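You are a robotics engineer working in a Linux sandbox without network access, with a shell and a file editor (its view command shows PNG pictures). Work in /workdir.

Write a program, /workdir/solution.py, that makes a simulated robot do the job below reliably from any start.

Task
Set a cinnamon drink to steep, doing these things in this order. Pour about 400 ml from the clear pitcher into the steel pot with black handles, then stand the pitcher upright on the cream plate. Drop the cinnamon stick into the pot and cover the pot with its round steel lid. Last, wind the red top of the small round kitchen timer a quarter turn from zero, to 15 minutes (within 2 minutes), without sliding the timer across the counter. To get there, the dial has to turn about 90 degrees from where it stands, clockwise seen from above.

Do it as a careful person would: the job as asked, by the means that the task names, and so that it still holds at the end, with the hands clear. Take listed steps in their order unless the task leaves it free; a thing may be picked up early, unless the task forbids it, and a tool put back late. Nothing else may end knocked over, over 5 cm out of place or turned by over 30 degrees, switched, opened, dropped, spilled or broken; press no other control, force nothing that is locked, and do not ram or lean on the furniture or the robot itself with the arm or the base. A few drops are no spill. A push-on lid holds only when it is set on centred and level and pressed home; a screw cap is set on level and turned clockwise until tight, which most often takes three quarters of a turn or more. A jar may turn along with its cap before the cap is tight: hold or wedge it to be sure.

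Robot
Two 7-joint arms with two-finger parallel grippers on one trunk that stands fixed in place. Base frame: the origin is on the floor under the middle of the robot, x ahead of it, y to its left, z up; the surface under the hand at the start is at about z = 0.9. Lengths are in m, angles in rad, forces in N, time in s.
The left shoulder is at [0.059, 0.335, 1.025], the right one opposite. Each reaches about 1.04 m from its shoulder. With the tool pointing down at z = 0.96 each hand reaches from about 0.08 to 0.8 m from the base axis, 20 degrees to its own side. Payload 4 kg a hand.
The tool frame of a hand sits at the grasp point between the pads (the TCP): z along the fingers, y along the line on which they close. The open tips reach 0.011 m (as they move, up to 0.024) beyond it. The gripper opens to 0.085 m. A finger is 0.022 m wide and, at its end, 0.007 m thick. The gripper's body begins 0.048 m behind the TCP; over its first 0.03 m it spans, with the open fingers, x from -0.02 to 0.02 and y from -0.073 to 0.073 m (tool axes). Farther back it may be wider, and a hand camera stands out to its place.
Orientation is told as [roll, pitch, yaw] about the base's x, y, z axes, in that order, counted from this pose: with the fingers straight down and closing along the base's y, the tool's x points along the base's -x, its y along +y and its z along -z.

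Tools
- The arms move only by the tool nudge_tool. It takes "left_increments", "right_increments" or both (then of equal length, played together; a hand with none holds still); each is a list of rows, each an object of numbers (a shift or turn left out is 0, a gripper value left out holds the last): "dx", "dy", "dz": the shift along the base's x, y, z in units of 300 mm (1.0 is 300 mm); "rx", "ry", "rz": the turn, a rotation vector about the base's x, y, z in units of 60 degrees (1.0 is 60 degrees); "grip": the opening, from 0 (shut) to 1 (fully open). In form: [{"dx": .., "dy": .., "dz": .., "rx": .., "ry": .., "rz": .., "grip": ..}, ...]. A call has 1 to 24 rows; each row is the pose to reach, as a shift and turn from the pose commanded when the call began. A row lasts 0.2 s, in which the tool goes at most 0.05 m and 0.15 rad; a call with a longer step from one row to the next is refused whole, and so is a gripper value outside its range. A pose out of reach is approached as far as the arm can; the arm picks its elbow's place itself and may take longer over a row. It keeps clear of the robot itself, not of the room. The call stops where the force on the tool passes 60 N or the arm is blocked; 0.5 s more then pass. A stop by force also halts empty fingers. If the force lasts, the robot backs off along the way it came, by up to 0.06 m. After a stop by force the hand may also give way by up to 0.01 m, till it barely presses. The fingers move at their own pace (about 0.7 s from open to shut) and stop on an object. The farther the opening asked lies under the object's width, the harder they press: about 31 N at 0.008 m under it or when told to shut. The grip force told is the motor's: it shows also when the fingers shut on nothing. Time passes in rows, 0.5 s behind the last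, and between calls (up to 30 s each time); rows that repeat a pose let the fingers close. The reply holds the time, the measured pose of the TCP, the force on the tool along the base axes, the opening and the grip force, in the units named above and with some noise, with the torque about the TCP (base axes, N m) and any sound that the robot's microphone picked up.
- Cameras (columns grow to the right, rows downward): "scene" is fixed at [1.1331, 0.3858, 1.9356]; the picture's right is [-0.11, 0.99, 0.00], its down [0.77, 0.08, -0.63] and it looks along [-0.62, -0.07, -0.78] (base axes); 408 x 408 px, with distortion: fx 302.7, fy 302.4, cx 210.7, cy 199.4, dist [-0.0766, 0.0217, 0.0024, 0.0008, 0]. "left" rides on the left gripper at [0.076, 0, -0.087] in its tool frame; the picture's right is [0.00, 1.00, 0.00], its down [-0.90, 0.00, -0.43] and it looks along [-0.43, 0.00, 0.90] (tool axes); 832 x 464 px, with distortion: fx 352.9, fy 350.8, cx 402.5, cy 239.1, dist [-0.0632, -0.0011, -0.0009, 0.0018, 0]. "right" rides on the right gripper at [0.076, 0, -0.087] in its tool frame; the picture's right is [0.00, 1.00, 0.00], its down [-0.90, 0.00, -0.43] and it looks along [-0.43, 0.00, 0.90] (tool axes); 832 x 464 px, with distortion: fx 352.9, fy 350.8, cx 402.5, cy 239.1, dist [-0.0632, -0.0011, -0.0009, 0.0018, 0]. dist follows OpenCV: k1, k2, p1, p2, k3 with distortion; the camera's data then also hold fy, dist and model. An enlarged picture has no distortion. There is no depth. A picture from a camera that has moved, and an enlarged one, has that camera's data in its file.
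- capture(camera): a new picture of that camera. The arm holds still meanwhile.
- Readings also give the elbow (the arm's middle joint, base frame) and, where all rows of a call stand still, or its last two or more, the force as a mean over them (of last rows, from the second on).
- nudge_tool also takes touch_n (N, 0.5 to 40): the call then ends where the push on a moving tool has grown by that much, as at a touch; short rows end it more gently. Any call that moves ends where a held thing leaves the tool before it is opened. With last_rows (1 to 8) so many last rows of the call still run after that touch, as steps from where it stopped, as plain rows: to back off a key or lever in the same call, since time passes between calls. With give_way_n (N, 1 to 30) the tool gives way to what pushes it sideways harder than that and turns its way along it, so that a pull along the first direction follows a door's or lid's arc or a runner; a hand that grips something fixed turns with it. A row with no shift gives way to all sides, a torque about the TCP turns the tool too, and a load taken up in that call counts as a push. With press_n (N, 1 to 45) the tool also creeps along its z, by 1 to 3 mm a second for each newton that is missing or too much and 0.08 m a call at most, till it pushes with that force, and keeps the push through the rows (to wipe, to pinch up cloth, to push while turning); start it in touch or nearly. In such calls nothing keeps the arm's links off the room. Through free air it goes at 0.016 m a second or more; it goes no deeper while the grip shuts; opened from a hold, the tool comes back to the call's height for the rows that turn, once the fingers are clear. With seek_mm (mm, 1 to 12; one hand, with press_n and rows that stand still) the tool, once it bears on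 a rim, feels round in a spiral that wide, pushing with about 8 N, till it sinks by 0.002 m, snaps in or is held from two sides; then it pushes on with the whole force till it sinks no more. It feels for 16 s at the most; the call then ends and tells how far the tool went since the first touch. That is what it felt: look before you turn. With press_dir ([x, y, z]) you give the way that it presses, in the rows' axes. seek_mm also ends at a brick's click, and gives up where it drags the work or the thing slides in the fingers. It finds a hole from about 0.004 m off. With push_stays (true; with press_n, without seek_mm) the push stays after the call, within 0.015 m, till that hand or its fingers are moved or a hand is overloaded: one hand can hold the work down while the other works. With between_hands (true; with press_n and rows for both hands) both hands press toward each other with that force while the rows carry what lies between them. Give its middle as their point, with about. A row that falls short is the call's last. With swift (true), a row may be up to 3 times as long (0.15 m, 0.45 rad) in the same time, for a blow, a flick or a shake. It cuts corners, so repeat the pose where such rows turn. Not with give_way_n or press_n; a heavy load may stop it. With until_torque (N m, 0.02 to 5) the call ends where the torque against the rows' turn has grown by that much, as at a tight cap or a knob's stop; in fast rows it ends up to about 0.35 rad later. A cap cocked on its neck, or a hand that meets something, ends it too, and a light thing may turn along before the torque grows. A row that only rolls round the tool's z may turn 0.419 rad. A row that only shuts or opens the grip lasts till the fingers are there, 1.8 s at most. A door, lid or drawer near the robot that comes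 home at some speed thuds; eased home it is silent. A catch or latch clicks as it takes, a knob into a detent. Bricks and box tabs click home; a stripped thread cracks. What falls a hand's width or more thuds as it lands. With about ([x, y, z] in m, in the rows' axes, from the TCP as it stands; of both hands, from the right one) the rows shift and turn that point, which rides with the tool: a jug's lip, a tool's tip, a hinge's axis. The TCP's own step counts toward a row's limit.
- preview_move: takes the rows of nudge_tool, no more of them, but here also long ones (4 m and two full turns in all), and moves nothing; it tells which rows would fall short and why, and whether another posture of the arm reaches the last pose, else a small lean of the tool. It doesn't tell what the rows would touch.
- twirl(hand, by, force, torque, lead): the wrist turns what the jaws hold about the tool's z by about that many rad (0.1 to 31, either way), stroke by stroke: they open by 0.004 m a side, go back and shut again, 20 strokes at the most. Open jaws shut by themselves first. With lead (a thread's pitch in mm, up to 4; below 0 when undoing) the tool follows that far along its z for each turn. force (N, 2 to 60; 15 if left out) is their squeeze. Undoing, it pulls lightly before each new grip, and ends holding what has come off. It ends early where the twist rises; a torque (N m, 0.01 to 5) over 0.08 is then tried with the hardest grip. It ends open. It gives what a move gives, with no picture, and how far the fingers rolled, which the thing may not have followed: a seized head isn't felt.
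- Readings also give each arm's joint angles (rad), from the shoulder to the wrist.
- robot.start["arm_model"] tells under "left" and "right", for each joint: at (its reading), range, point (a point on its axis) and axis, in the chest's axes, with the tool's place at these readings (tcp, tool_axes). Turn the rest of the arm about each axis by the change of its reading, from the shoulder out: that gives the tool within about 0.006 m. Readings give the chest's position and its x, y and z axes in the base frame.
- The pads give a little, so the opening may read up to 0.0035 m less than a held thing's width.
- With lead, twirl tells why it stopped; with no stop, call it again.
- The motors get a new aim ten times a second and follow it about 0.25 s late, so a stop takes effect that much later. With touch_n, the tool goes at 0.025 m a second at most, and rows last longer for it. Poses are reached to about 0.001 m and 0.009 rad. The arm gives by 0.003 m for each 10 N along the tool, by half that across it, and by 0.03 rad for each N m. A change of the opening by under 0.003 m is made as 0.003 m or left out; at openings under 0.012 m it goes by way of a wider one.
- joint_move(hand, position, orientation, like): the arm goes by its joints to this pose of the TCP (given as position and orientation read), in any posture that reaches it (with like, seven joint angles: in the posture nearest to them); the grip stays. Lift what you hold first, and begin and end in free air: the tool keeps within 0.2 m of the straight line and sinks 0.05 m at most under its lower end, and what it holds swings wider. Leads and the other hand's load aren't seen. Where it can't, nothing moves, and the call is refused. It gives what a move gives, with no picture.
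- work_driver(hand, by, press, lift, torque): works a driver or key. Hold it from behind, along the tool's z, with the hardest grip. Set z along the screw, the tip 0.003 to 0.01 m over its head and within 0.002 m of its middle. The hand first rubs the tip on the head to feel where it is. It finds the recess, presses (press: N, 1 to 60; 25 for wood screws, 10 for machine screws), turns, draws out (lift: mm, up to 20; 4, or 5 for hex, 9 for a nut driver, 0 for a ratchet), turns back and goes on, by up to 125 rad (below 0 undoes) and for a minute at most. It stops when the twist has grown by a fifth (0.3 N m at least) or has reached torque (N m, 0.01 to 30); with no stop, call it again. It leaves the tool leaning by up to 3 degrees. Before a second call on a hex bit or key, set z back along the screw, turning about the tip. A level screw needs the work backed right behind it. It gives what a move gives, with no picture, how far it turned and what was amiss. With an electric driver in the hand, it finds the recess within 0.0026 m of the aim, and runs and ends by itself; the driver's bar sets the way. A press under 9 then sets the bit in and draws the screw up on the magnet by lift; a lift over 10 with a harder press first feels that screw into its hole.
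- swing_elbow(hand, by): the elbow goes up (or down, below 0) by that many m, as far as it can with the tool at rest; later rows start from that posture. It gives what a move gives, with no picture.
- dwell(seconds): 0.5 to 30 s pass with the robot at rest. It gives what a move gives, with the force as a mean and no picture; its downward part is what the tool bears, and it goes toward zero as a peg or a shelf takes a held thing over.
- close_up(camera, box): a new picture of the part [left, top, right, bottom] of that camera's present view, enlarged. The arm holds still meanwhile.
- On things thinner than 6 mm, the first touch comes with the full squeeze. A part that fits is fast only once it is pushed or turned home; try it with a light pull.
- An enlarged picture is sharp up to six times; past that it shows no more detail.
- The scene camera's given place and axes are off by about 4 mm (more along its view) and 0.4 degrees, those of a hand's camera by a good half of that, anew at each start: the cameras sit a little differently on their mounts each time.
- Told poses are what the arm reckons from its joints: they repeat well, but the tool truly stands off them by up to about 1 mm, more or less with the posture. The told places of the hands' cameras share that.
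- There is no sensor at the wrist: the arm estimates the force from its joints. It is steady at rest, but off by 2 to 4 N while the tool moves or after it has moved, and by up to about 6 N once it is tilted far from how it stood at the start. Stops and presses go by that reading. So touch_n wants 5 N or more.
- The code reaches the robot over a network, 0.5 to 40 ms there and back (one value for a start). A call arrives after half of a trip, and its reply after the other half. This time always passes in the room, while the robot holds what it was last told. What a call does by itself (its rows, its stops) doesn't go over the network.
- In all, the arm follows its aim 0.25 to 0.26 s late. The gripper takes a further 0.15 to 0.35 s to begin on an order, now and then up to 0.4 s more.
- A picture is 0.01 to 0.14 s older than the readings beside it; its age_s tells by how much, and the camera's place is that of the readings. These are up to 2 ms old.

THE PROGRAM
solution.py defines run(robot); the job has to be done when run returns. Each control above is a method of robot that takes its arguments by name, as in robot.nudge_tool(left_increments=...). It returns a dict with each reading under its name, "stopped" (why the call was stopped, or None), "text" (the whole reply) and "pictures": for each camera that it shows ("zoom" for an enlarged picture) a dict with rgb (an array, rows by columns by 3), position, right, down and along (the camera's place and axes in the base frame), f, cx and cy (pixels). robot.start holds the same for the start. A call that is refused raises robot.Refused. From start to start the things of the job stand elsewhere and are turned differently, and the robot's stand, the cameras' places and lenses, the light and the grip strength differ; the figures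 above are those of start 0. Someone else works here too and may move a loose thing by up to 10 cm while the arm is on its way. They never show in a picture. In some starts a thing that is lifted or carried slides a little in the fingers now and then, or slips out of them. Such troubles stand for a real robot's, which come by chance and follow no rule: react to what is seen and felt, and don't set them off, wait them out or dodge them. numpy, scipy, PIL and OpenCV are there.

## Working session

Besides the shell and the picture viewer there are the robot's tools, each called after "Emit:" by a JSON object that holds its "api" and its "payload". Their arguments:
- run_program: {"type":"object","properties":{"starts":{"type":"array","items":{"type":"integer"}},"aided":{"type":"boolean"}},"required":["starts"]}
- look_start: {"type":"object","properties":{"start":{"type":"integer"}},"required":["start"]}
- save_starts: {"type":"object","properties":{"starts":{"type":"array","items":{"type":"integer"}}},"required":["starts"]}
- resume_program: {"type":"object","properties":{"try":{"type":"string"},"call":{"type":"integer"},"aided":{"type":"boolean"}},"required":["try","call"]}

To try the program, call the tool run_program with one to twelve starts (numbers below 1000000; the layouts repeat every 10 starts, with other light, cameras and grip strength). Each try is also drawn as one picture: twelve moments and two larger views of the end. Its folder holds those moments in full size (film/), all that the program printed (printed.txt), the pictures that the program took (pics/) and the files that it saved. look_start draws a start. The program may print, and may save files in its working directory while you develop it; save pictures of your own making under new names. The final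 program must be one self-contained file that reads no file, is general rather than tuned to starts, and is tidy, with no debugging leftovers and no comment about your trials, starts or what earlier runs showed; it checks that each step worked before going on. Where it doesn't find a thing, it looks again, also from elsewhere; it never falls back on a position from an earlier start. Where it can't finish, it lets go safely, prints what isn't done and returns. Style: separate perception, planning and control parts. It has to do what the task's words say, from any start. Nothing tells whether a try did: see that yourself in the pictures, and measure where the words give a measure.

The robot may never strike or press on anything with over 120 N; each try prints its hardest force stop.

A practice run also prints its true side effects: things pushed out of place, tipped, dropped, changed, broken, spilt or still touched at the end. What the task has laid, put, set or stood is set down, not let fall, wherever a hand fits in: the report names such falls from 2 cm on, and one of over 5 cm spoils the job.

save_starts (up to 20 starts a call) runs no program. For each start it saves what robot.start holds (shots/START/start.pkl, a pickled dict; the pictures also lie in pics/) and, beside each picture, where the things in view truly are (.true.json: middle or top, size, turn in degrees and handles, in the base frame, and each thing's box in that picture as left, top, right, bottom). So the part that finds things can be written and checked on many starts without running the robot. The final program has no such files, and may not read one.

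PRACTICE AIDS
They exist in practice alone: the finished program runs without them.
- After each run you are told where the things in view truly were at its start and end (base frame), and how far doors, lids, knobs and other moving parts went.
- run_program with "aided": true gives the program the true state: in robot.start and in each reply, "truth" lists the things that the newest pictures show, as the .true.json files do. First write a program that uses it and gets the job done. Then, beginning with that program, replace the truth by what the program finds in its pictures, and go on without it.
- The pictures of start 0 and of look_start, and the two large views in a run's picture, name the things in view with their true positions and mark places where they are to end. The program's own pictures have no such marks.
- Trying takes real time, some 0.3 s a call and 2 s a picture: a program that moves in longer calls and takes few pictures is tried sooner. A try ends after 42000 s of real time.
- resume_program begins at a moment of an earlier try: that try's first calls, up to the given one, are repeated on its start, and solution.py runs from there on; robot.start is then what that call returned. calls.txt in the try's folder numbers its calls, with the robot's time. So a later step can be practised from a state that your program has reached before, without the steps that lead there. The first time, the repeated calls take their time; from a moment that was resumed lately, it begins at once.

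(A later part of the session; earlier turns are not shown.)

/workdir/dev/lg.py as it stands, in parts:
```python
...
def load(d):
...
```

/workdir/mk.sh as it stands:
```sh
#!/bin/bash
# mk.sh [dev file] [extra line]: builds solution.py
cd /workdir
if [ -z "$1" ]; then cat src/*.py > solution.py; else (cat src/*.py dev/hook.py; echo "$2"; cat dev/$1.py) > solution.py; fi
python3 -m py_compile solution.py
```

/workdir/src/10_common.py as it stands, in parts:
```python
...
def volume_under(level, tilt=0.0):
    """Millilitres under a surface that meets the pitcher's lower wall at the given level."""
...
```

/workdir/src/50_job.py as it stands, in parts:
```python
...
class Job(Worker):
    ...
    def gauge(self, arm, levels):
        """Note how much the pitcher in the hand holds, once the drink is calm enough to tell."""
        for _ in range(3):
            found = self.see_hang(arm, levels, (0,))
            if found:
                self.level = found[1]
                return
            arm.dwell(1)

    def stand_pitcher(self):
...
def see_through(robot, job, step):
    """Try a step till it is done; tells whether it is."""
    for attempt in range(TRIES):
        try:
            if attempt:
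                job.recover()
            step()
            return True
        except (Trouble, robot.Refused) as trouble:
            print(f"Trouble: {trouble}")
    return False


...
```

```bash
cd /workdir; for s in 70 111 72 74 75 88 79 80 82 98 89; do echo "== $s"; grep -E "Trouble|thud|Traceback|Not done|seek|recover|set_aside|confirm.* False|lid_is_home|may ride" runs/033_start$s/log.txt | cut -c1-230; done
```

```text
== 70
 176.7- 176.7 lid_is_home  True lid (0.5657 0.7287 1.003 y0) pot (0.5657 0.7291 0.900 y165) true ([0.565, 0.729, 1.023], -95.0, 0, [1.003, 1.042]) ([0.565, 0.729, 0.954], 164.0, 0, [0.9, 1.008])
== 111
 201.4- 218.5 seek  
 221.8- 221.8 lid_is_home  True lid (0.3328 0.6648 1.002 y0) pot (0.3368 0.6628 0.900 y243) true ([0.332, 0.666, 1.023], -94.0, 0, [1.003, 1.042]) ([0.334, 0.665, 0.954], -121.0, 0, [0.9, 1.008])
== 72
Trouble: the left arm stopped: stopped in row 6 (left hand): the held thing left the tool; the commanded pose is now the measured one
 161.4- 167.0 recover  
 191.3- 208.4 seek  
 211.7- 211.7 lid_is_home  True lid (0.4634 0.6517 1.002 y0) pot (0.4685 0.6503 0.900 y99) true ([0.465, 0.655, 1.023], -144.0, 0, [1.003, 1.042]) ([0.464, 0.653, 0.954], -87.0, 0, [0.9, 1.008])
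== 74
 191.6- 207.7 seek  
 211.0- 211.0 lid_is_home  True lid (0.5333 0.8234 1.002 y0) pot (0.5418 0.8288 0.900 y270) true ([0.535, 0.825, 1.023], -153.0, 0, [1.003, 1.042]) ([0.537, 0.824, 0.954], 88.0, 0, [0.9, 1.008])
== 75
 115.9- 125.4 set_aside left 
 213.5- 230.7 seek  
 234.2- 234.2 lid_is_home  True lid (0.5968 0.6760 1.001 y0) pot (0.6018 0.6713 0.900 y246) true ([0.597, 0.677, 1.023], -88.0, 0, [1.003, 1.042]) ([0.599, 0.676, 0.954], -120.0, 0, [0.9, 1.008])
== 88
 181.2- 198.3 seek  
 201.6- 201.6 lid_is_home  True lid (0.5975 0.7788 1.002 y0) pot (0.6023 0.7766 0.900 y321) true ([0.596, 0.779, 1.023], 117.0, 0, [1.003, 1.042]) ([0.597, 0.778, 0.954], 135.0, 0, [0.9, 1.008])
== 79
 179.4- 196.5 seek  
 200.0- 200.0 lid_is_home  True lid (0.5190 0.8459 1.002 y0) pot (0.5219 0.8423 0.900 y192) true ([0.519, 0.845, 1.023], 144.0, 0, [1.003, 1.042]) ([0.521, 0.845, 0.954], 7.0, 0, [0.9, 1.008])
== 80
Trouble: the left arm stopped: stopped in row 4 (left hand): the held thing left the tool; the commanded pose is now the measured one
  98.3- 103.6 recover  
 103.6- 147.8 confirm left pitcher False (0.3297 0.1980 0.900 y357) views42 true ([0.348, 0.199, 1.0], -171.0, 0, [0.9, 1.1])
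 243.3- 243.3 lid_is_home  True lid (0.5655 0.7303 1.002 y0) pot (0.5655 0.7292 0.900 y345) true ([0.565, 0.73, 1.023], -95.0, 0, [1.003, 1.042]) ([0.565, 0.729, 0.954], 164.0, 0, [0.9, 1.008])
== 82
 150.5- 150.5 confirm left lid False (0.6333 -0.1978 0.900 y0) views51 true ([0.634, -0.198, 0.919], 118.0, 0, [0.9, 0.939])
 178.6- 195.8 seek  
 199.0- 199.0 lid_is_home  True lid (0.4658 0.6574 1.003 y0) pot (0.4687 0.6535 0.900 y99) true ([0.466, 0.657, 1.023], -162.0, 0, [1.003, 1.042]) ([0.466, 0.656, 0.954], -87.0, 0, [0.9, 1.008])
== 98
Trouble: the left arm stopped: stopped in row 6 (left hand): the held thing left the tool; the commanded pose is now the measured one
 160.2- 165.7 recover  
 191.1- 200.4 seek  
 203.0- 203.0 lid_is_home  True lid (0.5997 0.7727 1.002 y0) pot (0.6008 0.7763 0.900 y141) true ([0.6, 0.773, 1.023], 121.0, 0, [1.003, 1.042]) ([0.6, 0.775, 0.954], 139.0, 0, [0.9, 1.008])
== 89
  92.5- 106.5 set_aside left 
Trouble: the pitcher has slid in the hand
 106.5- 108.6 recover  
Trouble: the hand did not get hold of the lid
 178.9- 182.3 recover  
 185.6- 185.6 confirm left lid False (0.5746 0.0524 0.900 y0) views66 true ([0.575, 0.052, 0.919], 64.0, 0, [0.9, 0.939])
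Trouble: the left arm stopped: stopped in row 7 (left hand): the held thing left the tool; the commanded pose is now the measured one
 199.9- 205.7 recover  
 205.7- 205.7 confirm left lid False (0.5004 0.1027 0.900 y-0) views68 true ([0.502, 0.103, 0.919], 66.0, 0, [0.9, 0.939])
 230.6- 247.7 seek  
 251.2- 251.2 lid_is_home  True lid (0.5274 0.8324 1.002 y0) pot (0.5217 0.8410 0.900 y192) true ([0.527, 0.834, 1.023], 148.0, 0, [1.003, 1.042]) ([0.527, 0.836, 0.954], 9.0, 0, [0.9, 1.008])
```

```bash
cd /workdir; for s in 72 98; do echo "== $s"; grep -B6 -A6 "^Trouble" runs/033_start$s/log.txt | cut -c1-210; done; echo == 80; grep -B5 -A8 "^Trouble" runs/033_start80/log.txt | cut -c1-210; echo == 89;  grep -B6 -A4 "^Trouble" runs/033_start89/log.txt | cut -c1-210
```

```text
== 72
Done: drop the stick in
 155.1- 155.1 confirm left lid True (0.6337 -0.2621 0.900 y-0) views51 true ([0.635, -0.263, 0.919], 118.0, 0, [0.9, 0.939])
 144.9- 155.1 come_to left lid True lean -35 ar 160 side None cost 2.54
 155.1- 158.1 feel  touched False z-end 0.0002 F [-2.1  2.   1.7] op 0.0495
 155.1- 159.9 close_on left lid op 0.0275 gf 37.2 F [-2.2  2.   1.8]
   !! nudge_tool stopped in row 6 (left hand): the held thing left the tool; the commanded pose is now the measured one []
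Trouble: the left arm stopped: stopped in row 6 (left hand): the held thing left the tool; the commanded pose is now the measured one
 161.4- 167.0 recover  
 167.0- 167.0 confirm left lid True (0.6336 -0.2617 0.900 y0) views52 true ([0.635, -0.262, 0.919], 117.0, 0, [0.9, 0.939])
 169.8- 169.8 confirm left lid True (0.6338 -0.2617 0.900 y0) views53 true ([0.635, -0.262, 0.919], 117.0, 0, [0.9, 0.939])
 167.0- 169.8 come_to left lid True lean -35 ar 160 side None cost 1.96
 169.8- 172.8 feel  touched False z-end -0.0002 F [-2.2  2.1  0.3] op 0.05
 169.8- 174.1 close_on left lid op 0.0275 gf 38.1 F [-2.3  1.7  0.2]
== 98
Done: drop the stick in
 153.4- 153.4 confirm left lid True (0.5470 -0.2448 0.900 y0) views54 true ([0.548, -0.245, 0.919], 15.0, 0, [0.9, 0.939])
 140.9- 153.4 come_to left lid True lean 20 ar 300 side None cost 1.99
 153.4- 156.4 feel  touched False z-end -0.0003 F [ 1.  -2.1  0.1] op 0.0499
 153.4- 158.2 close_on left lid op 0.0276 gf 39.5 F [ 1.5 -1.7  0.4]
   !! nudge_tool stopped in row 6 (left hand): the held thing left the tool; the commanded pose is now the measured one []
Trouble: the left arm stopped: stopped in row 6 (left hand): the held thing left the tool; the commanded pose is now the measured one
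 160.2- 165.7 recover  
 165.7- 165.7 confirm left lid True (0.5461 -0.2451 0.900 y-0) views55 true ([0.547, -0.245, 0.919], 17.0, 0, [0.9, 0.939])
 168.5- 168.5 confirm left lid True (0.5458 -0.2449 0.900 y-0) views56 true ([0.547, -0.245, 0.919], 17.0, 0, [0.9, 0.939])
 165.7- 168.5 come_to left lid True lean 20 ar 300 side None cost 1.80
 168.5- 171.3 feel  touched False z-end -0.0000 F [ 0.  -1.7 -0.3] op 0.0499
 168.5- 172.8 close_on left lid op 0.0276 gf 39.4 F [ 1.2 -1.1 -0.8]
== 80
  87.2-  90.9 feel  touched False z-end -0.0003 F [ 1.  -0.1 -1.1] op 0.0304
  87.2-  92.2 close_on left pitcher op 0.0059 gf 24.6 F [ 3.4  1.5 -1. ]
pour plan (2.072215067055623, 149.99999999999997, 0.03, array([-0.03,  0.12,  0.  ]))
  96.7-  96.7 see_hang left level 0.1182 slide 0.0018 foot [0.3411 0.2232 0.9833] tilt 1.6 views27 true ([0.361, 0.224, 1.086], 176.0, 2, [0.984, 1.187])
   !! nudge_tool stopped in row 4 (left hand): the held thing left the tool; the commanded pose is now the measured one []
Trouble: the left arm stopped: stopped in row 4 (left hand): the held thing left the tool; the commanded pose is now the measured one
  98.3- 103.6 recover  
 103.6- 147.8 look_around  
 103.6- 147.8 confirm left pitcher False (0.3297 0.1980 0.900 y357) views42 true ([0.348, 0.199, 1.0], -171.0, 0, [0.9, 1.1])
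 154.5- 154.5 confirm left pitcher True (0.3309 0.1978 0.900 y357) views47 true ([0.348, 0.199, 1.0], -171.0, 0, [0.9, 1.1])
 147.8- 154.5 come_to left pitcher True lean 0 ar -110 side 1 cost 2.92
 154.5- 158.1 feel  touched False z-end -0.0001 F [ 0.7  0.4 -1.1] op 0.0301
 154.5- 159.2 close_on left pitcher op 0.0059 gf 23.9 F [ 1.   0.4 -1.3]
pour plan (2.071159571363086, 149.99999999999997, 0.03, array([-0.03,  0.12,  0.  ]))
== 89
pour plan (3.281505402178273, 160.0, 0.05, array([-0.03,  0.12,  0.  ]))
  92.5-  92.5 see_hang left level 0.1179 slide 0.0371 foot [0.4526 0.3742 0.9467] tilt 3.8 views24 true ([0.448, 0.392, 1.049], -101.0, 4, [0.944, 1.153])
   !! nudge_tool stopped in row 19 (left hand): the force on the tool changed by as much as was asked; the commanded pose now lies on the row's line, as far along as the tool got []
  99.6- 103.8 feel  touched True z-end 0.0155 F [  0.7  -0.6 -10. ] op 0.0055
  99.6- 106.5 set_down left 
  92.5- 106.5 set_aside left 
Trouble: the pitcher has slid in the hand
 106.5- 108.6 recover  
 108.6- 108.6 confirm left pitcher True (0.4257 0.2749 0.900 y348) views29 true ([0.443, 0.274, 1.0], 175.0, 0, [0.9, 1.1])
 112.0- 112.0 confirm left pitcher True (0.4247 0.2751 0.900 y348) views34 true ([0.443, 0.274, 1.0], 175.0, 0, [0.9, 1.1])
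 108.6- 112.0 come_to left pitcher True lean 0 ar -85 side 1 cost 4.06
--
 163.5- 163.5 confirm left pot True (0.5217 0.8410 0.900 y192) views63 true ([0.525, 0.843, 0.954], 11.0, 0, [0.9, 1.008])
 163.5- 163.5 stick_is_in  True true ([0.531, 0.844, 0.909], -153.0, 0, [0.904, 0.914])
Done: drop the stick in
 172.7- 172.7 confirm left lid True (0.6712 0.0499 0.900 y-0) views65 true ([0.672, 0.05, 0.919], 65.0, 0, [0.9, 0.939])
 163.5- 172.7 come_to left lid True lean 20 ar 320 side None cost 1.90
 172.7- 175.5 feel  touched False z-end 0.0005 F [ 1.  -0.7 -0.1] op 0.05
Trouble: the hand did not get hold of the lid
 178.9- 182.3 recover  
 185.6- 185.6 confirm left lid False (0.5746 0.0524 0.900 y0) views66 true ([0.575, 0.052, 0.919], 64.0, 0, [0.9, 0.939])
 182.3- 185.6 come_to left lid False lean 20 ar 320 side None cost 1.72
 191.3- 191.3 confirm left lid True (0.5736 0.0507 0.900 y0) views67 true ([0.575, 0.052, 0.919], 64.0, 0, [0.9, 0.939])
 185.6- 191.3 come_to left lid True lean 35 ar 20 side None cost 2.02
 191.3- 194.1 feel  touched False z-end 0.0004 F [ 1.5 -0.6 -1. ] op 0.05
 191.3- 196.0 close_on left lid op 0.0276 gf 31.8 F [ 1.2 -0.2 -0.9]
   !! nudge_tool stopped in row 7 (left hand): the held thing left the tool; the commanded pose is now the measured one []
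Trouble: the left arm stopped: stopped in row 7 (left hand): the held thing left the tool; the commanded pose is now the measured one
 199.9- 205.7 recover  
 205.7- 205.7 confirm left lid False (0.5004 0.1027 0.900 y-0) views68 true ([0.502, 0.103, 0.919], 66.0, 0, [0.9, 0.939])
 209.0- 209.0 confirm left lid True (0.5006 0.1018 0.900 y-0) views69 true ([0.502, 0.103, 0.919], 66.0, 0, [0.9, 0.939])
 205.7- 209.0 come_to left lid True lean 35 ar 20 side None cost 2.05
```

```bash
cd /workdir; python3 - <<'EOF'
p='src/50_job.py'; s=open(p).read()
s=s.replace('''                self.level = found[1]
                return
''','''                self.level = found[1]
                print(f"The pitcher has given about {self.full_volume - volume_under(self.level):.0f} ml")
                return
''')
s=s.replace("        except (Trouble, robot.Refused) as trouble:","        except (Trouble, robot.Refused, ValueError) as trouble:")
open(p,'w').write(s)
EOF
./mk.sh; cp solution.py dev/final_v1.py; grep -n -i -E "#.*(start|trial|run |earlier|debug)|open\(|pickle|truth" solution.py; grep -n "print(" solution.py; wc solution.py; df -h /workdir | tail -1
```

```text
1788:                print(f"The pitcher has given about {self.full_volume - volume_under(self.level):.0f} ml")
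1847:        print("The lid covers the pot, but its edge may ride on the rim")
1942:            print(f"Trouble: {trouble}")
1952:        print(f"Done: {steps.pop(0)[0]}")
1957:        print(f"Not done: {words}")
 1957 10162 88902 solution.py
/dev/vda        252G  9.9G   72G  13% /
```

Emit:
{"api": "run_program", "payload": {"starts": [200,201,202,204,205,206,207,208,209,218,217]}}

```text
start 200: the simulator could not run this start; take another

start 201: the program ran to its end; ended at 261 s after 152 calls; force stops 0; side effects: none; picture: runs/034_start201/film.png
truly, at the start (base frame, m): plastic pitcher middle [0.253, 0.313, 1.0], turned 77.0 degrees; steel pot middle [0.34, 0.665, 0.954], turned -117.0 degrees; plastic plate middle [0.588, 0.112, 0.909], turned -161.0 degrees; cinnamon stick middle [0.279, 0.061, 0.905], turned 119.0 degrees; steel pot lid middle [0.49, -0.209, 0.919], turned 163.0 degrees; dial middle [0.4, -0.011, 0.948], turned to 0.0 degrees (shut 0.0, open 355.0); kitchen timer middle [0.4, -0.011, 0.917], turned -137.0 degrees
truly, at the end (base frame, m): plastic pitcher middle [0.564, 0.113, 1.005], turned -13.0 degrees; steel pot middle [0.34, 0.665, 0.954], turned -117.0 degrees; plastic plate middle [0.588, 0.112, 0.909], turned -162.0 degrees; steel pot lid middle [0.339, 0.663, 1.023], turned -98.0 degrees; dial middle [0.4, -0.011, 0.948], turned to 89.8 degrees (shut 0.0, open 355.0); kitchen timer middle [0.4, -0.011, 0.917], turned -138.0 degrees
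truly, parts that move: dial turns from 0 (shut) to 355 (open) degrees: 0 at the start, 0 to 91.4 on the way, 89.8 at the end; front right burner knob turns from 0 (shut) to 160 (open) degrees: -0 at the start, -0 to -0 on the way, -0 at the end
Done: find the things
The pitcher has given about 397 ml
Done: pour the drink
Done: stand the pitcher on the plate
Done: drop the stick in
Trouble: the hand did not get hold of the lid
Done: cover the pot
Done: wind the timer

start 202: the simulator could not run this start; take another

start 204: the program ran to its end; ended at 330 s after 181 calls; force stops 0; side effects: none; picture: runs/034_start204/film.png
truly, at the start (base frame, m): plastic pitcher middle [0.419, 0.339, 1.0], turned -137.0 degrees; steel pot middle [0.546, 0.831, 0.954], turned 90.0 degrees; plastic plate middle [0.653, 0.399, 0.909], turned 5.0 degrees; cinnamon stick middle [0.603, 0.231, 0.905], turned -163.0 degrees; steel pot lid middle [0.52, -0.05, 0.919], turned 107.0 degrees; dial middle [0.368, 0.162, 0.948], turned to 0.0 degrees (shut 0.0, open 355.0); kitchen timer middle [0.368, 0.162, 0.917], turned -83.0 degrees
truly, at the end (base frame, m): plastic pitcher middle [0.666, 0.396, 1.005], turned -179.0 degrees; steel pot middle [0.543, 0.831, 0.954], turned 87.0 degrees; plastic plate middle [0.653, 0.399, 0.909], turned 5.0 degrees; steel pot lid middle [0.545, 0.832, 1.023], turned -168.0 degrees; dial middle [0.369, 0.162, 0.948], turned to 88.6 degrees (shut 0.0, open 355.0); kitchen timer middle [0.369, 0.162, 0.917], turned -84.0 degrees
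truly, parts that move: dial turns from 0 (shut) to 355 (open) degrees: 0 at the start, 0 to 91.4 on the way, 88.6 at the end; front right burner knob turns from 0 (shut) to 160 (open) degrees: -0 at the start, -0 to -0 on the way, -0 at the end
Done: find the things
The pitcher has given about 401 ml
Done: pour the drink
Done: stand the pitcher on the plate
Done: drop the stick in
Trouble: the left arm stopped: stopped in row 5 (left hand): the held thing left the tool; the commanded pose is now the measured one
Done: cover the pot
Done: wind the timer

start 205: the program ran to its end; ended at 330 s after 184 calls; force stops 0; side effects: none; picture: runs/034_start205/film.png
truly, at the start (base frame, m): plastic pitcher middle [0.485, 0.336, 1.0], turned -91.0 degrees; steel pot middle [0.606, 0.673, 0.954], turned -115.0 degrees; plastic plate middle [0.746, 0.26, 0.909], turned 0.0 degrees; cinnamon stick middle [0.321, 0.125, 0.905], turned -64.0 degrees; steel pot lid middle [0.654, -0.199, 0.919], turned -167.0 degrees; dial middle [0.421, -0.109, 0.948], turned to 0.0 degrees (shut 0.0, open 355.0); kitchen timer middle [0.421, -0.109, 0.917], turned -99.0 degrees
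truly, at the end (base frame, m): plastic pitcher middle [0.756, 0.279, 1.005], turned -129.0 degrees; steel pot middle [0.606, 0.673, 0.954], turned -115.0 degrees; plastic plate middle [0.746, 0.26, 0.909], turned 0.0 degrees; steel pot lid middle [0.605, 0.672, 1.023], turned -88.0 degrees; dial middle [0.421, -0.109, 0.948], turned to 88.3 degrees (shut 0.0, open 355.0); kitchen timer middle [0.421, -0.109, 0.917], turned -99.0 degrees
truly, parts that move: dial turns from 0 (shut) to 355 (open) degrees: 0 at the start, 0 to 90.9 on the way, 88.3 at the end
Done: find the things
The pitcher has given about 385 ml
Done: pour the drink
Done: stand the pitcher on the plate
Done: drop the stick in
Done: cover the pot
Done: wind the timer

start 206: the program ran to its end; ended at 282 s after 167 calls; force stops 0; side effects: none; picture: runs/034_start206/film.png
truly, at the start (base frame, m): plastic pitcher middle [0.349, 0.115, 1.0], turned -2.0 degrees; steel pot middle [0.547, 0.451, 0.954], turned 98.0 degrees; plastic plate middle [0.58, 0.152, 0.909], turned 100.0 degrees; cinnamon stick middle [0.29, -0.01, 0.905], turned 157.0 degrees; steel pot lid middle [0.666, -0.17, 0.919], turned 2.0 degrees; dial middle [0.323, -0.162, 0.948], turned to 0.0 degrees (shut 0.0, open 355.0); kitchen timer middle [0.323, -0.162, 0.917], turned -52.0 degrees
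truly, at the end (base frame, m): plastic pitcher middle [0.559, 0.159, 1.005], turned -28.0 degrees; steel pot middle [0.547, 0.451, 0.954], turned 98.0 degrees; plastic plate middle [0.58, 0.152, 0.909], turned 100.0 degrees; steel pot lid middle [0.548, 0.451, 1.023], turned 62.0 degrees; dial middle [0.322, -0.162, 0.948], turned to 89.4 degrees (shut 0.0, open 355.0); kitchen timer middle [0.322, -0.162, 0.917], turned -53.0 degrees
truly, parts that move: dial turns from 0 (shut) to 355 (open) degrees: 0 at the start, 0 to 91.5 on the way, 89.4 at the end
Done: find the things
The pitcher has given about 379 ml
Done: pour the drink
Done: stand the pitcher on the plate
Done: drop the stick in
Done: cover the pot
Done: wind the timer

start 207: the program ran to its end; ended at 265 s after 152 calls; force stops 0; side effects: none; picture: runs/034_start207/film.png
truly, at the start (base frame, m): plastic pitcher middle [0.326, 0.305, 1.0], turned -154.0 degrees; steel pot middle [0.371, 0.681, 0.954], turned -126.0 degrees; plastic plate middle [0.62, 0.334, 0.909], turned 70.0 degrees; cinnamon stick middle [0.439, 0.178, 0.905], turned 116.0 degrees; steel pot lid middle [0.437, -0.16, 0.919], turned -15.0 degrees; dial middle [0.296, 0.05, 0.948], turned to 0.0 degrees (shut 0.0, open 355.0); kitchen timer middle [0.296, 0.05, 0.917], turned 111.0 degrees
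truly, at the end (base frame, m): plastic pitcher middle [0.634, 0.327, 1.005], turned 168.0 degrees; steel pot middle [0.371, 0.681, 0.954], turned -126.0 degrees; plastic plate middle [0.62, 0.334, 0.909], turned 70.0 degrees; steel pot lid middle [0.371, 0.68, 1.023], turned 85.0 degrees; dial middle [0.296, 0.05, 0.948], turned to 90.1 degrees (shut 0.0, open 355.0); kitchen timer middle [0.296, 0.05, 0.917], turned 111.0 degrees
truly, parts that move: dial turns from 0 (shut) to 355 (open) degrees: 0 at the start, 0 to 92 on the way, 90.1 at the end; front right burner knob turns from 0 (shut) to 160 (open) degrees: -0 at the start, -0 to -0 on the way, -0 at the end; back right burner knob turns from 0 (shut) to 160 (open) degrees: 0 at the start, 0 to 0 on the way, 0 at the end
Done: find the things
The pitcher has given about 395 ml
Done: pour the drink
Done: stand the pitcher on the plate
Done: drop the stick in
Done: cover the pot
Done: wind the timer

start 208: the program ran to its end; ended at 277 s after 155 calls; force stops 0; side effects: none; picture: runs/034_start208/film.png
truly, at the start (base frame, m): plastic pitcher middle [0.319, 0.21, 1.0], turned -81.0 degrees; steel pot middle [0.601, 0.777, 0.954], turned 139.0 degrees; plastic plate middle [0.538, 0.271, 0.909], turned -179.0 degrees; cinnamon stick middle [0.566, 0.053, 0.905], turned -128.0 degrees; steel pot lid middle [0.548, -0.245, 0.919], turned 15.0 degrees; dial middle [0.361, -0.206, 0.948], turned to 0.0 degrees (shut 0.0, open 355.0); kitchen timer middle [0.361, -0.206, 0.917], turned 170.0 degrees
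truly, at the end (base frame, m): plastic pitcher middle [0.521, 0.275, 1.005], turned -34.0 degrees; steel pot middle [0.601, 0.777, 0.954], turned 139.0 degrees; plastic plate middle [0.538, 0.271, 0.909], turned -179.0 degrees; steel pot lid middle [0.602, 0.776, 1.023], turned 115.0 degrees; dial middle [0.361, -0.206, 0.948], turned to 87.9 degrees (shut 0.0, open 355.0); kitchen timer middle [0.361, -0.206, 0.917], turned 169.0 degrees
truly, parts that move: dial turns from 0 (shut) to 355 (open) degrees: 0 at the start, 0 to 89.6 on the way, 87.9 at the end
Done: find the things
The pitcher has given about 421 ml
Done: pour the drink
Done: stand the pitcher on the plate
Done: drop the stick in
Done: cover the pot
Done: wind the timer

start 209: the program ran to its end; ended at 252 s after 144 calls; force stops 0; side effects: none; picture: runs/034_start209/film.png
truly, at the start (base frame, m): plastic pitcher middle [0.413, 0.39, 1.0], turned -86.0 degrees; steel pot middle [0.525, 0.843, 0.954], turned 11.0 degrees; plastic plate middle [0.607, 0.311, 0.909], turned 94.0 degrees; cinnamon stick middle [0.395, 0.155, 0.905], turned 97.0 degrees; steel pot lid middle [0.672, 0.05, 0.919], turned 65.0 degrees; dial middle [0.35, 0.016, 0.948], turned to 0.0 degrees (shut 0.0, open 355.0); kitchen timer middle [0.35, 0.016, 0.917], turned 27.0 degrees
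truly, at the end (base frame, m): plastic pitcher middle [0.616, 0.296, 1.005], turned 131.0 degrees; steel pot middle [0.523, 0.845, 0.954], turned 11.0 degrees; plastic plate middle [0.607, 0.311, 0.909], turned 94.0 degrees; steel pot lid middle [0.525, 0.845, 1.023], turned 144.0 degrees; dial middle [0.351, 0.015, 0.948], turned to 90.1 degrees (shut 0.0, open 355.0); kitchen timer middle [0.351, 0.015, 0.917], turned 25.0 degrees
truly, parts that move: dial turns from 0 (shut) to 355 (open) degrees: 0 at the start, 0 to 91.9 on the way, 90.1 at the end; front right burner knob turns from 0 (shut) to 160 (open) degrees: -0 at the start, -0 to -0 on the way, -0 at the end
Done: find the things
The pitcher has given about 399 ml
Done: pour the drink
Done: stand the pitcher on the plate
Done: drop the stick in
Done: cover the pot
Done: wind the timer

start 218: the simulator could not run this start; take another

start 217: the simulator could not run this start; take another
```

```bash
cd /workdir
ls -d runs/034* runs/033_start87 2>&1; for s in 200 202 217 218; do ls runs/034_start$s 2>&1 | head; done; ls runs/034_start205 runs/034_start205/film; ls runs/034_start205/pics | wc -l; cat runs/034_start205/calls.txt | awk '{printf "%s %s %s; ", $1,$2,substr($4,1,5)}' | cut -c1-3500
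```

```text
ls: cannot access 'runs/033_start87': No such file or directory
runs/034_start200
runs/034_start201
runs/034_start202
runs/034_start204
runs/034_start205
runs/034_start206
runs/034_start207
runs/034_start208
runs/034_start209
runs/034_start218
pics
printed.txt
solution.py
pics
printed.txt
solution.py
ls: cannot access 'runs/034_start217': No such file or directory
pics
printed.txt
solution.py
runs/034_start205:
calls.txt
film
film.png
pics
printed.txt
solution.py

runs/034_start205/film:
00_0s.png
01_33s.png
02_56s.png
03_92s.png
04_115s.png
05_135s.png
06_151s.png
07_170s.png
08_200s.png
09_240s.png
10_268s.png
11_330s.png
192
1 1.3 nudge; 2 8.7 joint; 3 16.9 joint; 4 20.1 nudge; 5 24.3 nudge; 6 24.3 captu; 7 28.3 nudge; 8 28.4 captu; 9 33.0 nudge; 10 33.0 captu; 11 34.6 nudge; 12 39.2 nudge; 13 40.7 nudge; 14 40.8 captu; 15 42.1 nudge; 16 42.2 captu; 17 46.6 nudge; 18 46.6 captu; 19 50.6 nudge; 20 50.7 captu; 21 55.7 nudge; 22 55.7 captu; 23 59.5 nudge; 24 59.5 captu; 25 59.6 captu; 26 76.8 nudge; 27 76.9 captu; 28 77.0 captu; 29 77.1 close; 30 80.9 nudge; 31 80.9 captu; 32 81.0 captu; 33 81.1 close; 34 86.0 nudge; 35 87.4 nudge; 36 87.4 captu; 37 87.5 captu; 38 87.6 close; 39 92.2 nudge; 40 96.7 nudge; 41 96.8 captu; 42 96.9 captu; 43 96.9 close; 44 102.5 nudge; 45 107.2 nudge; 46 107.2 captu; 47 107.3 captu; 48 107.4 close; 49 107.4 captu; 50 107.5 close; 51 111.7 nudge; 52 113.0 nudge; 53 115.0 nudge; 54 117.4 nudge; 55 117.5 captu; 56 117.5 close; 57 117.6 captu; 58 117.7 close; 59 123.1 nudge; 60 123.1 captu; 61 123.2 captu; 62 123.2 close; 63 123.3 captu; 64 123.3 close; 65 126.2 nudge; 66 126.2 captu; 67 126.3 captu; 68 126.3 close; 69 126.4 captu; 70 126.4 close; 71 132.4 nudge; 72 135.1 nudge; 73 141.1 nudge; 74 142.7 nudge; 75 142.7 captu; 76 142.8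 close; 77 142.8 captu; 78 142.9 close; 79 145.5 nudge; 80 149.8 nudge; 81 151.2 nudge; 82 152.7 nudge; 83 156.0 nudge; 84 156.1 captu; 85 156.1 captu; 86 156.2 close; 87 156.3 captu; 88 156.3 close; 89 159.8 nudge; 90 161.4 nudge; 91 163.3 nudge; 92 165.1 nudge; 93 165.1 captu; 94 165.2 close; 95 165.2 captu; 96 165.3 close; 97 169.5 nudge; 98 169.5 captu; 99 169.6 captu; 100 169.7 close; 101 169.7 captu; 102 169.8 close; 103 174.3 nudge; 104 175.4 nudge; 105 177.1 nudge; 106 177.1 captu; 107 177.2 captu; 108 177.3 close; 109 177.3 captu; 110 177.4 close; 111 183.3 nudge; 112 185.3 nudge; 113 185.3 captu; 114 188.3 nudge; 115 189.7 nudge; 116 192.2 nudge; 117 194.4 nudge; 118 199.7 nudge; 119 199.7 captu; 120 199.8 captu; 121 199.8 close; 122 199.9 captu; 123 199.9 close; 124 205.0 nudge; 125 206.4 nudge; 126 208.2 nudge; 127 208.3 captu; 128 208.4 captu; 129 212.5 nudge; 130 216.8 nudge; 131 216.8 captu; 132 220.8 nudge; 133 220.9 captu; 134 225.5 nudge; 135 225.6 captu; 136 227.3 nudge; 137 231.8 nudge; 138 233.4 nudge; 139 233.4 captu; 140 234.8 nudge; 141 234.9 captu; 142 240.1 nudge; 143 240.1 captu; 144 245.0 nudge; 145 245.1 captu; 146 250.1 nudge; 147 250.1 captu; 148 254.0 nudge; 149 254.0 captu; 150 254.1 captu; 151 261.0 nudge; 152 263.2 nudge; 153 263.2 captu; 154 266.0 nudge; 155 267.9 nudge; 156 269.6 nudge; 157 274.5 nudge; 158 278.0 nudge; 159 281.1 nudge; 160 281.2 captu; 161 281.2 captu; 162 281.3 close; 163 281.4 captu; 164 281.4 close; 165 286.3 nudge; 166 287.6 nudge; 167 288.8 nudge; 168 288.8 captu; 169 293.8 nudge; 170 293.8 captu; 171 297.4 nudge; 172 302.6 nudge; 173 304.8 nudge; 174 307.3 nudge; 175 311.6 nudge; 176 316.0 nudge; 177 318.3 nudge; 178 318.4 captu; 179 318.4 captu; 180 318.5 close; 181 321.4 nudge; 182 323.1 nudge; 183 328.2 nudge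; 184 329.8 nudge; 
```

View /workdir/runs/034_start205/film.png

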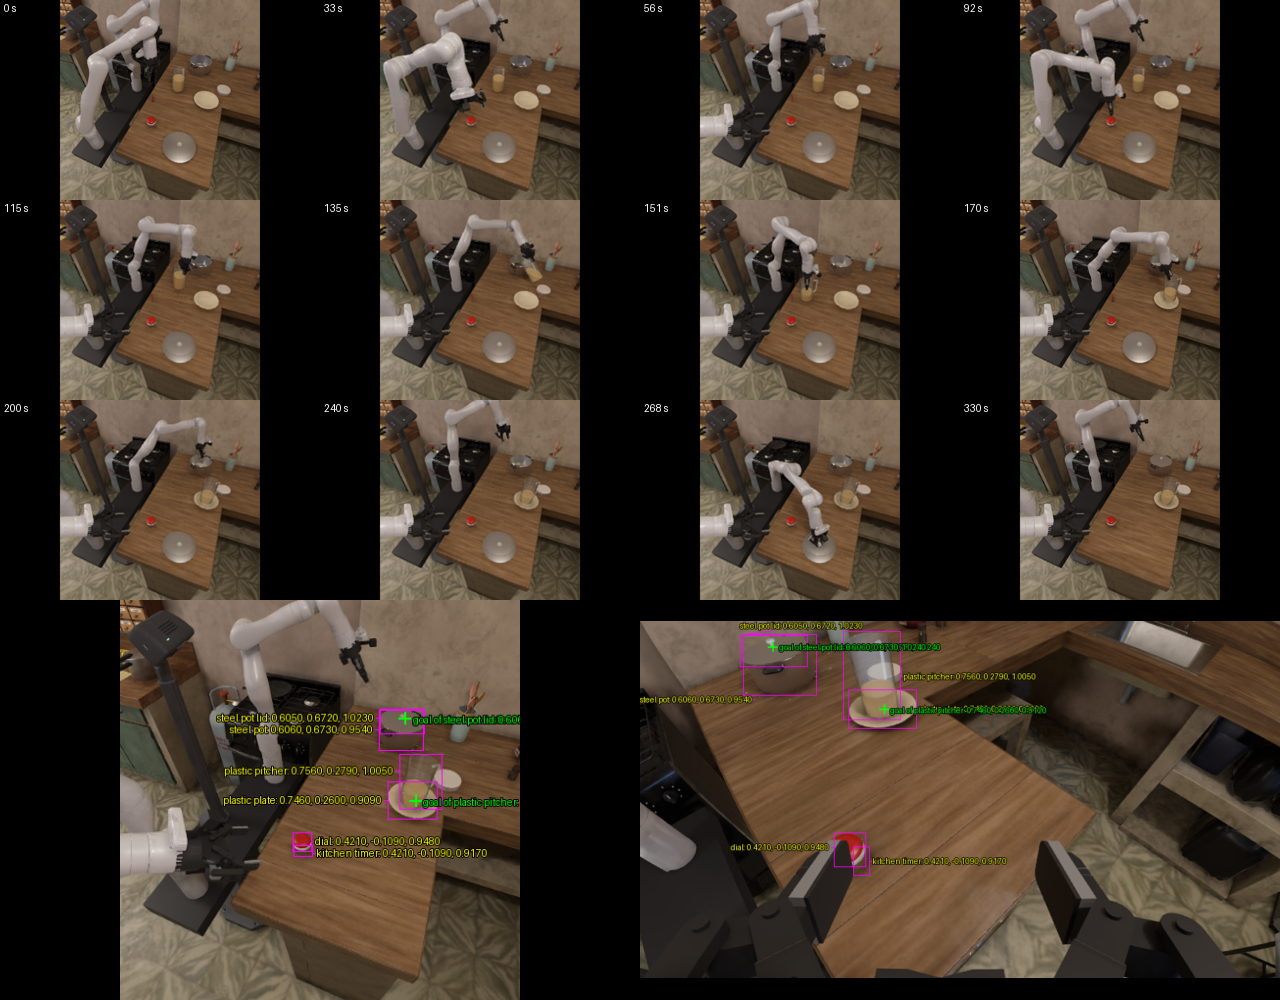

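```bash
cd /workdir; for s in 200 202 218; do echo "== $s"; cat runs/034_start$s/printed.txt | tail -25 | cut -c1-250; ls -l --time-style=full-iso runs/034_start$s/pics | grep png | tail -4 | awk '{print $7,$9}';  ls -l --time-style=full-iso runs/034_start$s | awk '{print $7,$9}'; done; for s in 201 204 205 206 207 208 209; do echo $s $(ls -l --time-style=full-iso runs/034_start$s/pics | grep png | sed -n '1p;$p' | awk '{print substr($7,1,8),$9}'); done; free -g
```

```text
== 200
Done: find the things
The pitcher has given about 391 ml
Done: pour the drink
Done: stand the pitcher on the plate
Done: drop the stick in
00:00:00.000000000 163_right.png
00:00:00.000000000 164_zoom.png
00:00:00.000000000 165_scene.png
00:00:00.000000000 166_zoom.png
 
09:22:25.377487617 pics
08:09:54.684492798 printed.txt
03:44:06.537589215 solution.py
== 202
Done: find the things
The pitcher has given about 392 ml
Done: pour the drink
Done: stand the pitcher on the plate
Done: drop the stick in
00:00:00.000000000 157_right.png
00:00:00.000000000 158_zoom.png
00:00:00.000000000 159_scene.png
00:00:00.000000000 160_zoom.png
 
09:26:13.601632945 pics
08:07:45.536487350 printed.txt
03:44:06.468164826 solution.py
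== 218
Done: find the things
The pitcher has given about 440 ml
Done: pour the drink
Done: stand the pitcher on the plate
Done: drop the stick in
00:00:00.000000000 159_right.png
00:00:00.000000000 160_zoom.png
00:00:00.000000000 161_scene.png
00:00:00.000000000 162_zoom.png
 
09:33:26.515356019 pics
08:13:40.912502340 printed.txt
03:44:33.761237927 solution.py
201 00:00:00 000_left.png 00:00:00 175_zoom.png
204 00:00:00 000_left.png 00:00:00 204_zoom.png
205 00:00:00 000_left.png 00:00:00 205_zoom.png
206 00:00:00 000_left.png 00:00:00 186_zoom.png
207 00:00:00 000_left.png 00:00:00 173_zoom.png
208 00:00:00 000_left.png 00:00:00 178_zoom.png
209 00:00:00 000_left.png 00:00:00 164_zoom.png
               total        used        free      shared  buff/cache   available
Mem:               3           0           3           0           0           3
Swap:              0           0           0
```

```bash
cd /workdir; python3 - <<'EOF'
import cv2,glob,numpy as np
rows=[]
for s in (200,202,218):
    fs=sorted(glob.glob(f'runs/034_start{s}/pics/*.png'))[-5:]
    print([f.split('/')[-1] for f in fs])
    ims=[cv2.imread(f) for f in (fs[0],fs[2],fs[4])]
    rows.append(np.hstack([cv2.resize(m,(w,300)) for m,w in zip(ims,(520,520,300))]))
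cv2.imwrite('/tmp/o.png',np.vstack(rows))
EOF
```

```text
['162_left.png', '163_right.png', '164_zoom.png', '165_scene.png', '166_zoom.png']
['156_left.png', '157_right.png', '158_zoom.png', '159_scene.png', '160_zoom.png']
['158_left.png', '159_right.png', '160_zoom.png', '161_scene.png', '162_zoom.png']
```

View /tmp/o.png

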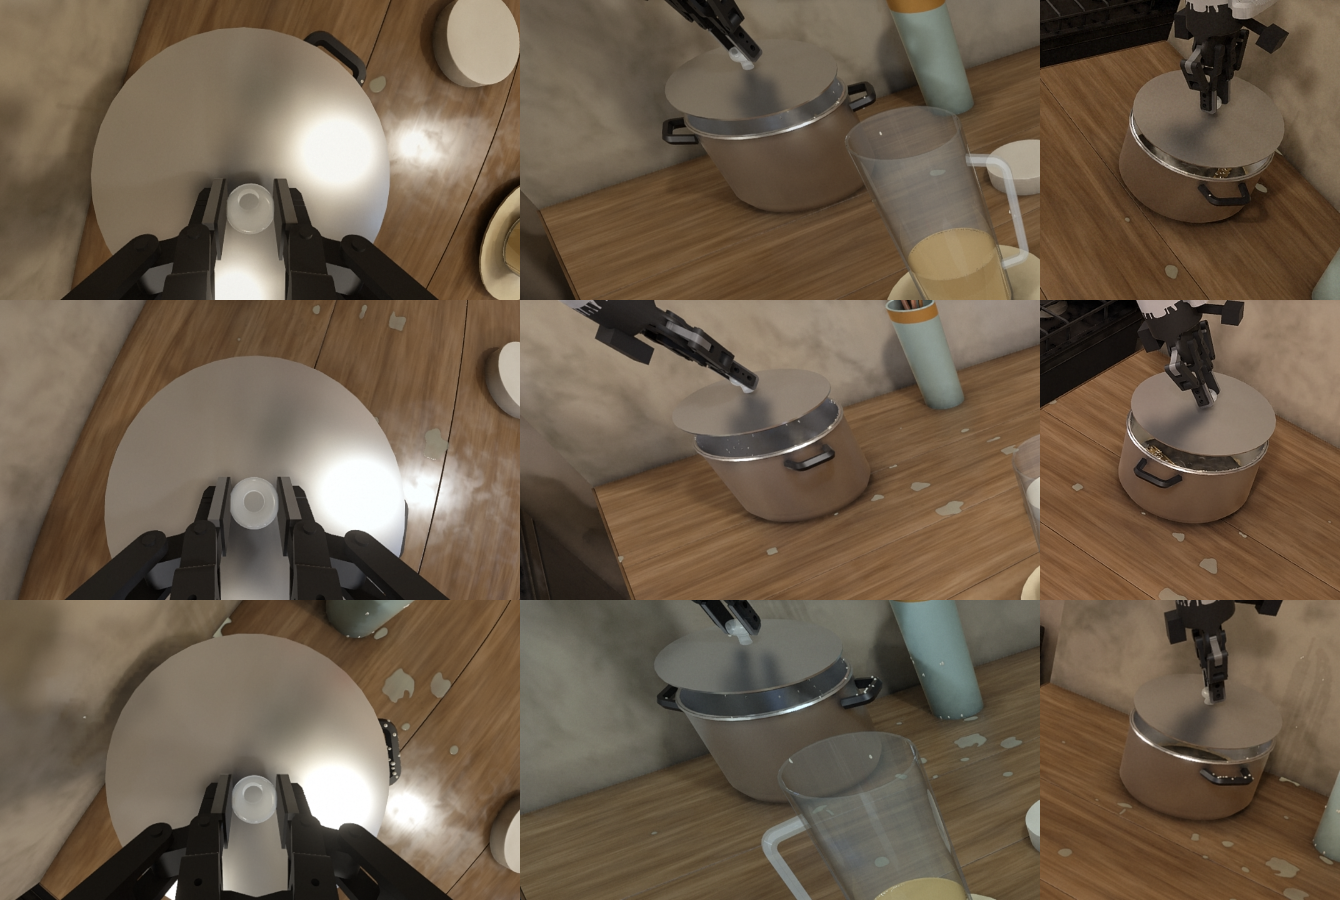

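```bash
cd /workdir; cat > /tmp/c.py <<'EOF'
import cv2,glob,json,numpy as np,sys
POT={0:(.565,.729),1:(.34,.665),2:(.469,.651),4:(.546,.831),5:(.606,.673),6:(.547,.451),7:(.371,.681),8:(.601,.777),9:(.525,.843)}
ims=[]
for d in sorted(glob.glob(f'/workdir/runs/{sys.argv[1]}_start*')):
    s=int(d.split('start')[1]); pot=np.array([*POT[s%10],.92]); near=[]
    for f in sorted(glob.glob(d+'/pics/*_left.json')):
        j=json.load(open(f)); p=np.array(j['position'])
        if np.linalg.norm(p[:2]-pot[:2])<0.2 and p[2]<1.2: near.append((f,p))
    # the look after the drop is the second at the same place
    pick=[b[0] for a,b in zip(near,near[1:]) if np.linalg.norm(a[1]-b[1])<0.004]
    if not pick: print(s,'none',[(f[-13:],p.round(2)) for f,p in near]); continue
    print(s,[f[-13:] for f in pick]); m=cv2.resize(cv2.imread(pick[0].replace('.json','.png')),(499,278)); cv2.putText(m,str(s),(5,25),0,.8,(0,255,0),2); ims.append(m)
while len(ims)%3: ims.append(ims[0]*0)
cv2.imwrite('/tmp/o.png',np.vstack([np.hstack(ims[i:i+3]) for i in range(0,len(ims),3)]))
EOF
cp /tmp/c.py dev/sticks.py; python3 dev/sticks.py 034; ls dev; cat dev/x_seek.py 2>/dev/null
```

```text
200 ['123_left.json', '124_left.json']
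201 ['128_left.json', '129_left.json']
202 ['118_left.json', '119_left.json']
204 ['129_left.json', '130_left.json']
205 ['145_left.json', '146_left.json']
206 ['128_left.json', '129_left.json']
207 ['117_left.json', '118_left.json']
208 ['120_left.json', '121_left.json']
209 ['120_left.json', '121_left.json']
218 ['119_left.json', '120_left.json']
base.py
e1.py
final_v1.py
hook.py
kin.py
lg.py
lidfit.py
list.py
m_left_a.png
m_left_b.png
m_right_a.png
m_right_b.png
m_scene_a.png
m_scene_b.png
mont.py
o.png
o2.png
pit.py
plantest.py
potfit.py
ptest.py
reg.py
rooms.pkl
rooms.py
seq.py
sticks.py
t.py
tile.py
trk.py
vis.py
x_dry.py
x_dry2.py
x_full.py
x_hold.py
x_lid.py
x_pour.py
x_pour2.py
x_slip.py
x_stick.py
x_survey.py
x_t.py
```

View /tmp/o.png

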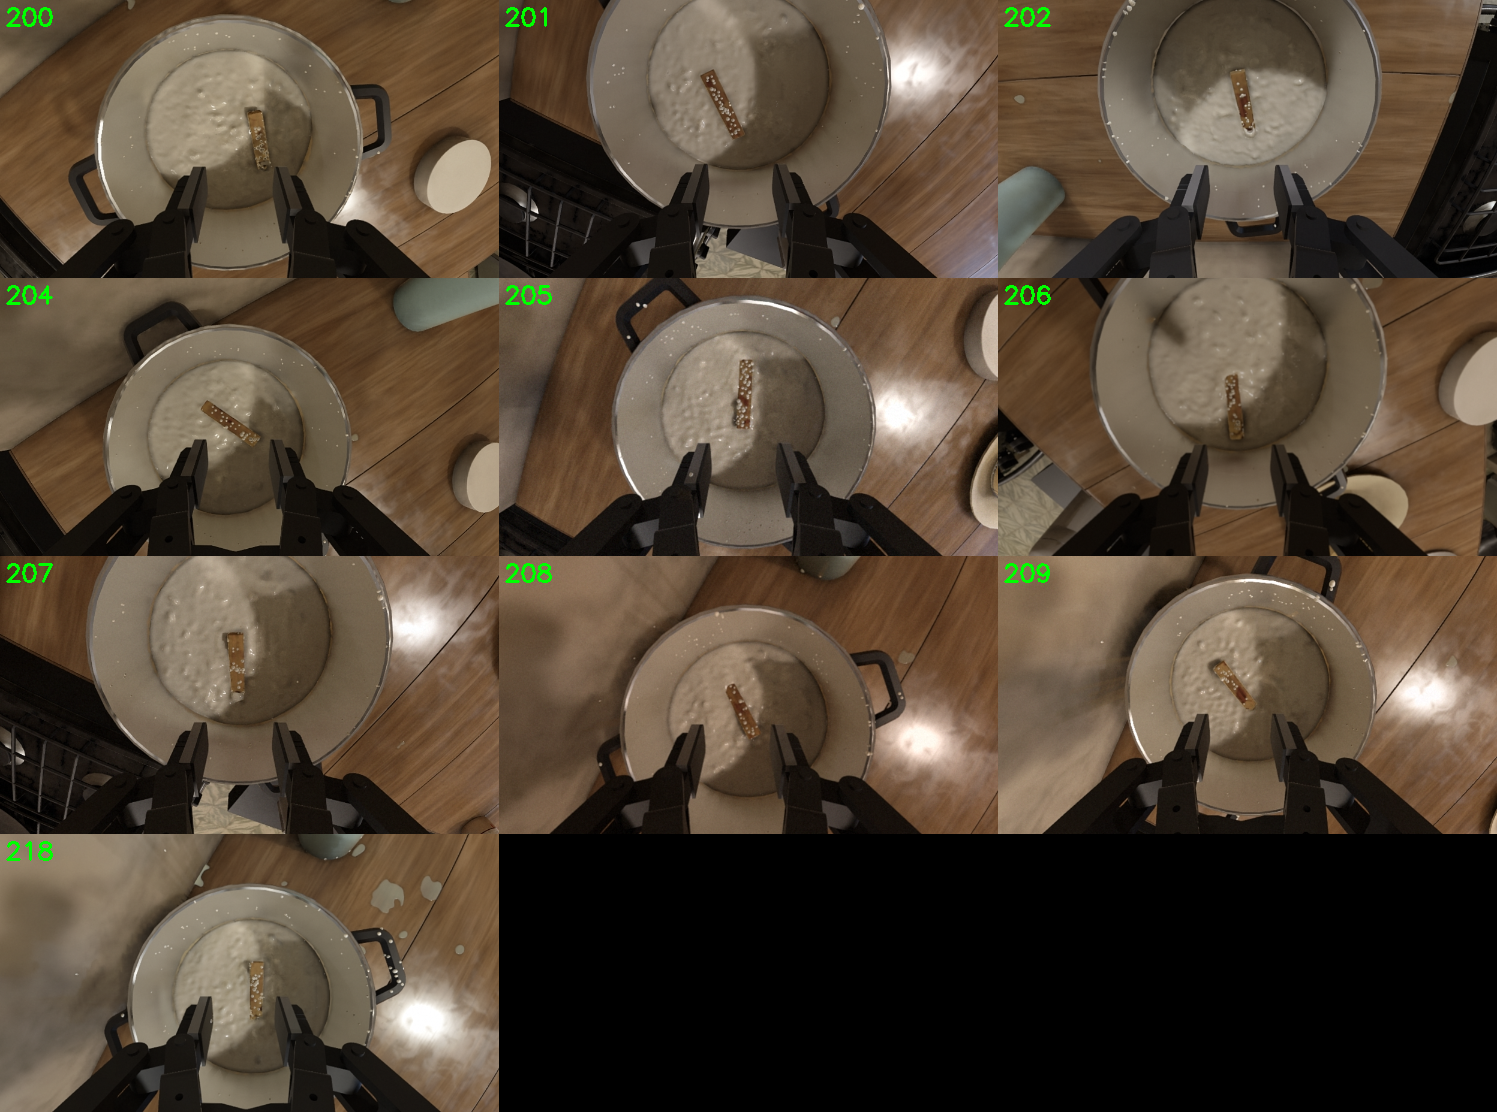

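```bash
cd /workdir; cat > dev/drops.py <<'EOF'
import cv2,glob,json,numpy as np,sys
POT={0:(.565,.729),1:(.34,.665),2:(.469,.651),4:(.546,.831),5:(.606,.673),6:(.547,.451),7:(.371,.681),8:(.601,.777),9:(.525,.843)}
ims=[]
for d in sorted(sum([glob.glob(f'/workdir/runs/{a}') for a in sys.argv[1:]],[])):
    s=int(d.split('start')[1]); pot=np.array([*POT[s%10],.96]); best=None
    for f in sorted(glob.glob(d+'/pics/*_zoom.json')):
        j=json.load(open(f)); p=np.array(j['position'])
        v=pot-p; v/=np.linalg.norm(v)
        x=np.array([v@j['right'],v@j['down']])/(v@j['along'])*j['f']+[j['cx'],j['cy']]
        m=cv2.imread(f.replace('.json','.png'))
        if p[2]<1.4 and np.abs(x/m.shape[1::-1]-.5).max()<.3 and v@j['along']>0: best=m
    m=cv2.resize(best,(499,278)); cv2.putText(m,str(s),(5,25),0,.8,(0,255,0),2); ims.append(m)
while len(ims)%3: ims.append(ims[0]*0)
cv2.imwrite('/tmp/o.png',np.vstack([np.hstack(ims[i:i+3]) for i in range(0,len(ims),3)]))
EOF
python3 dev/drops.py '034*'
```

```text
(no output)
```

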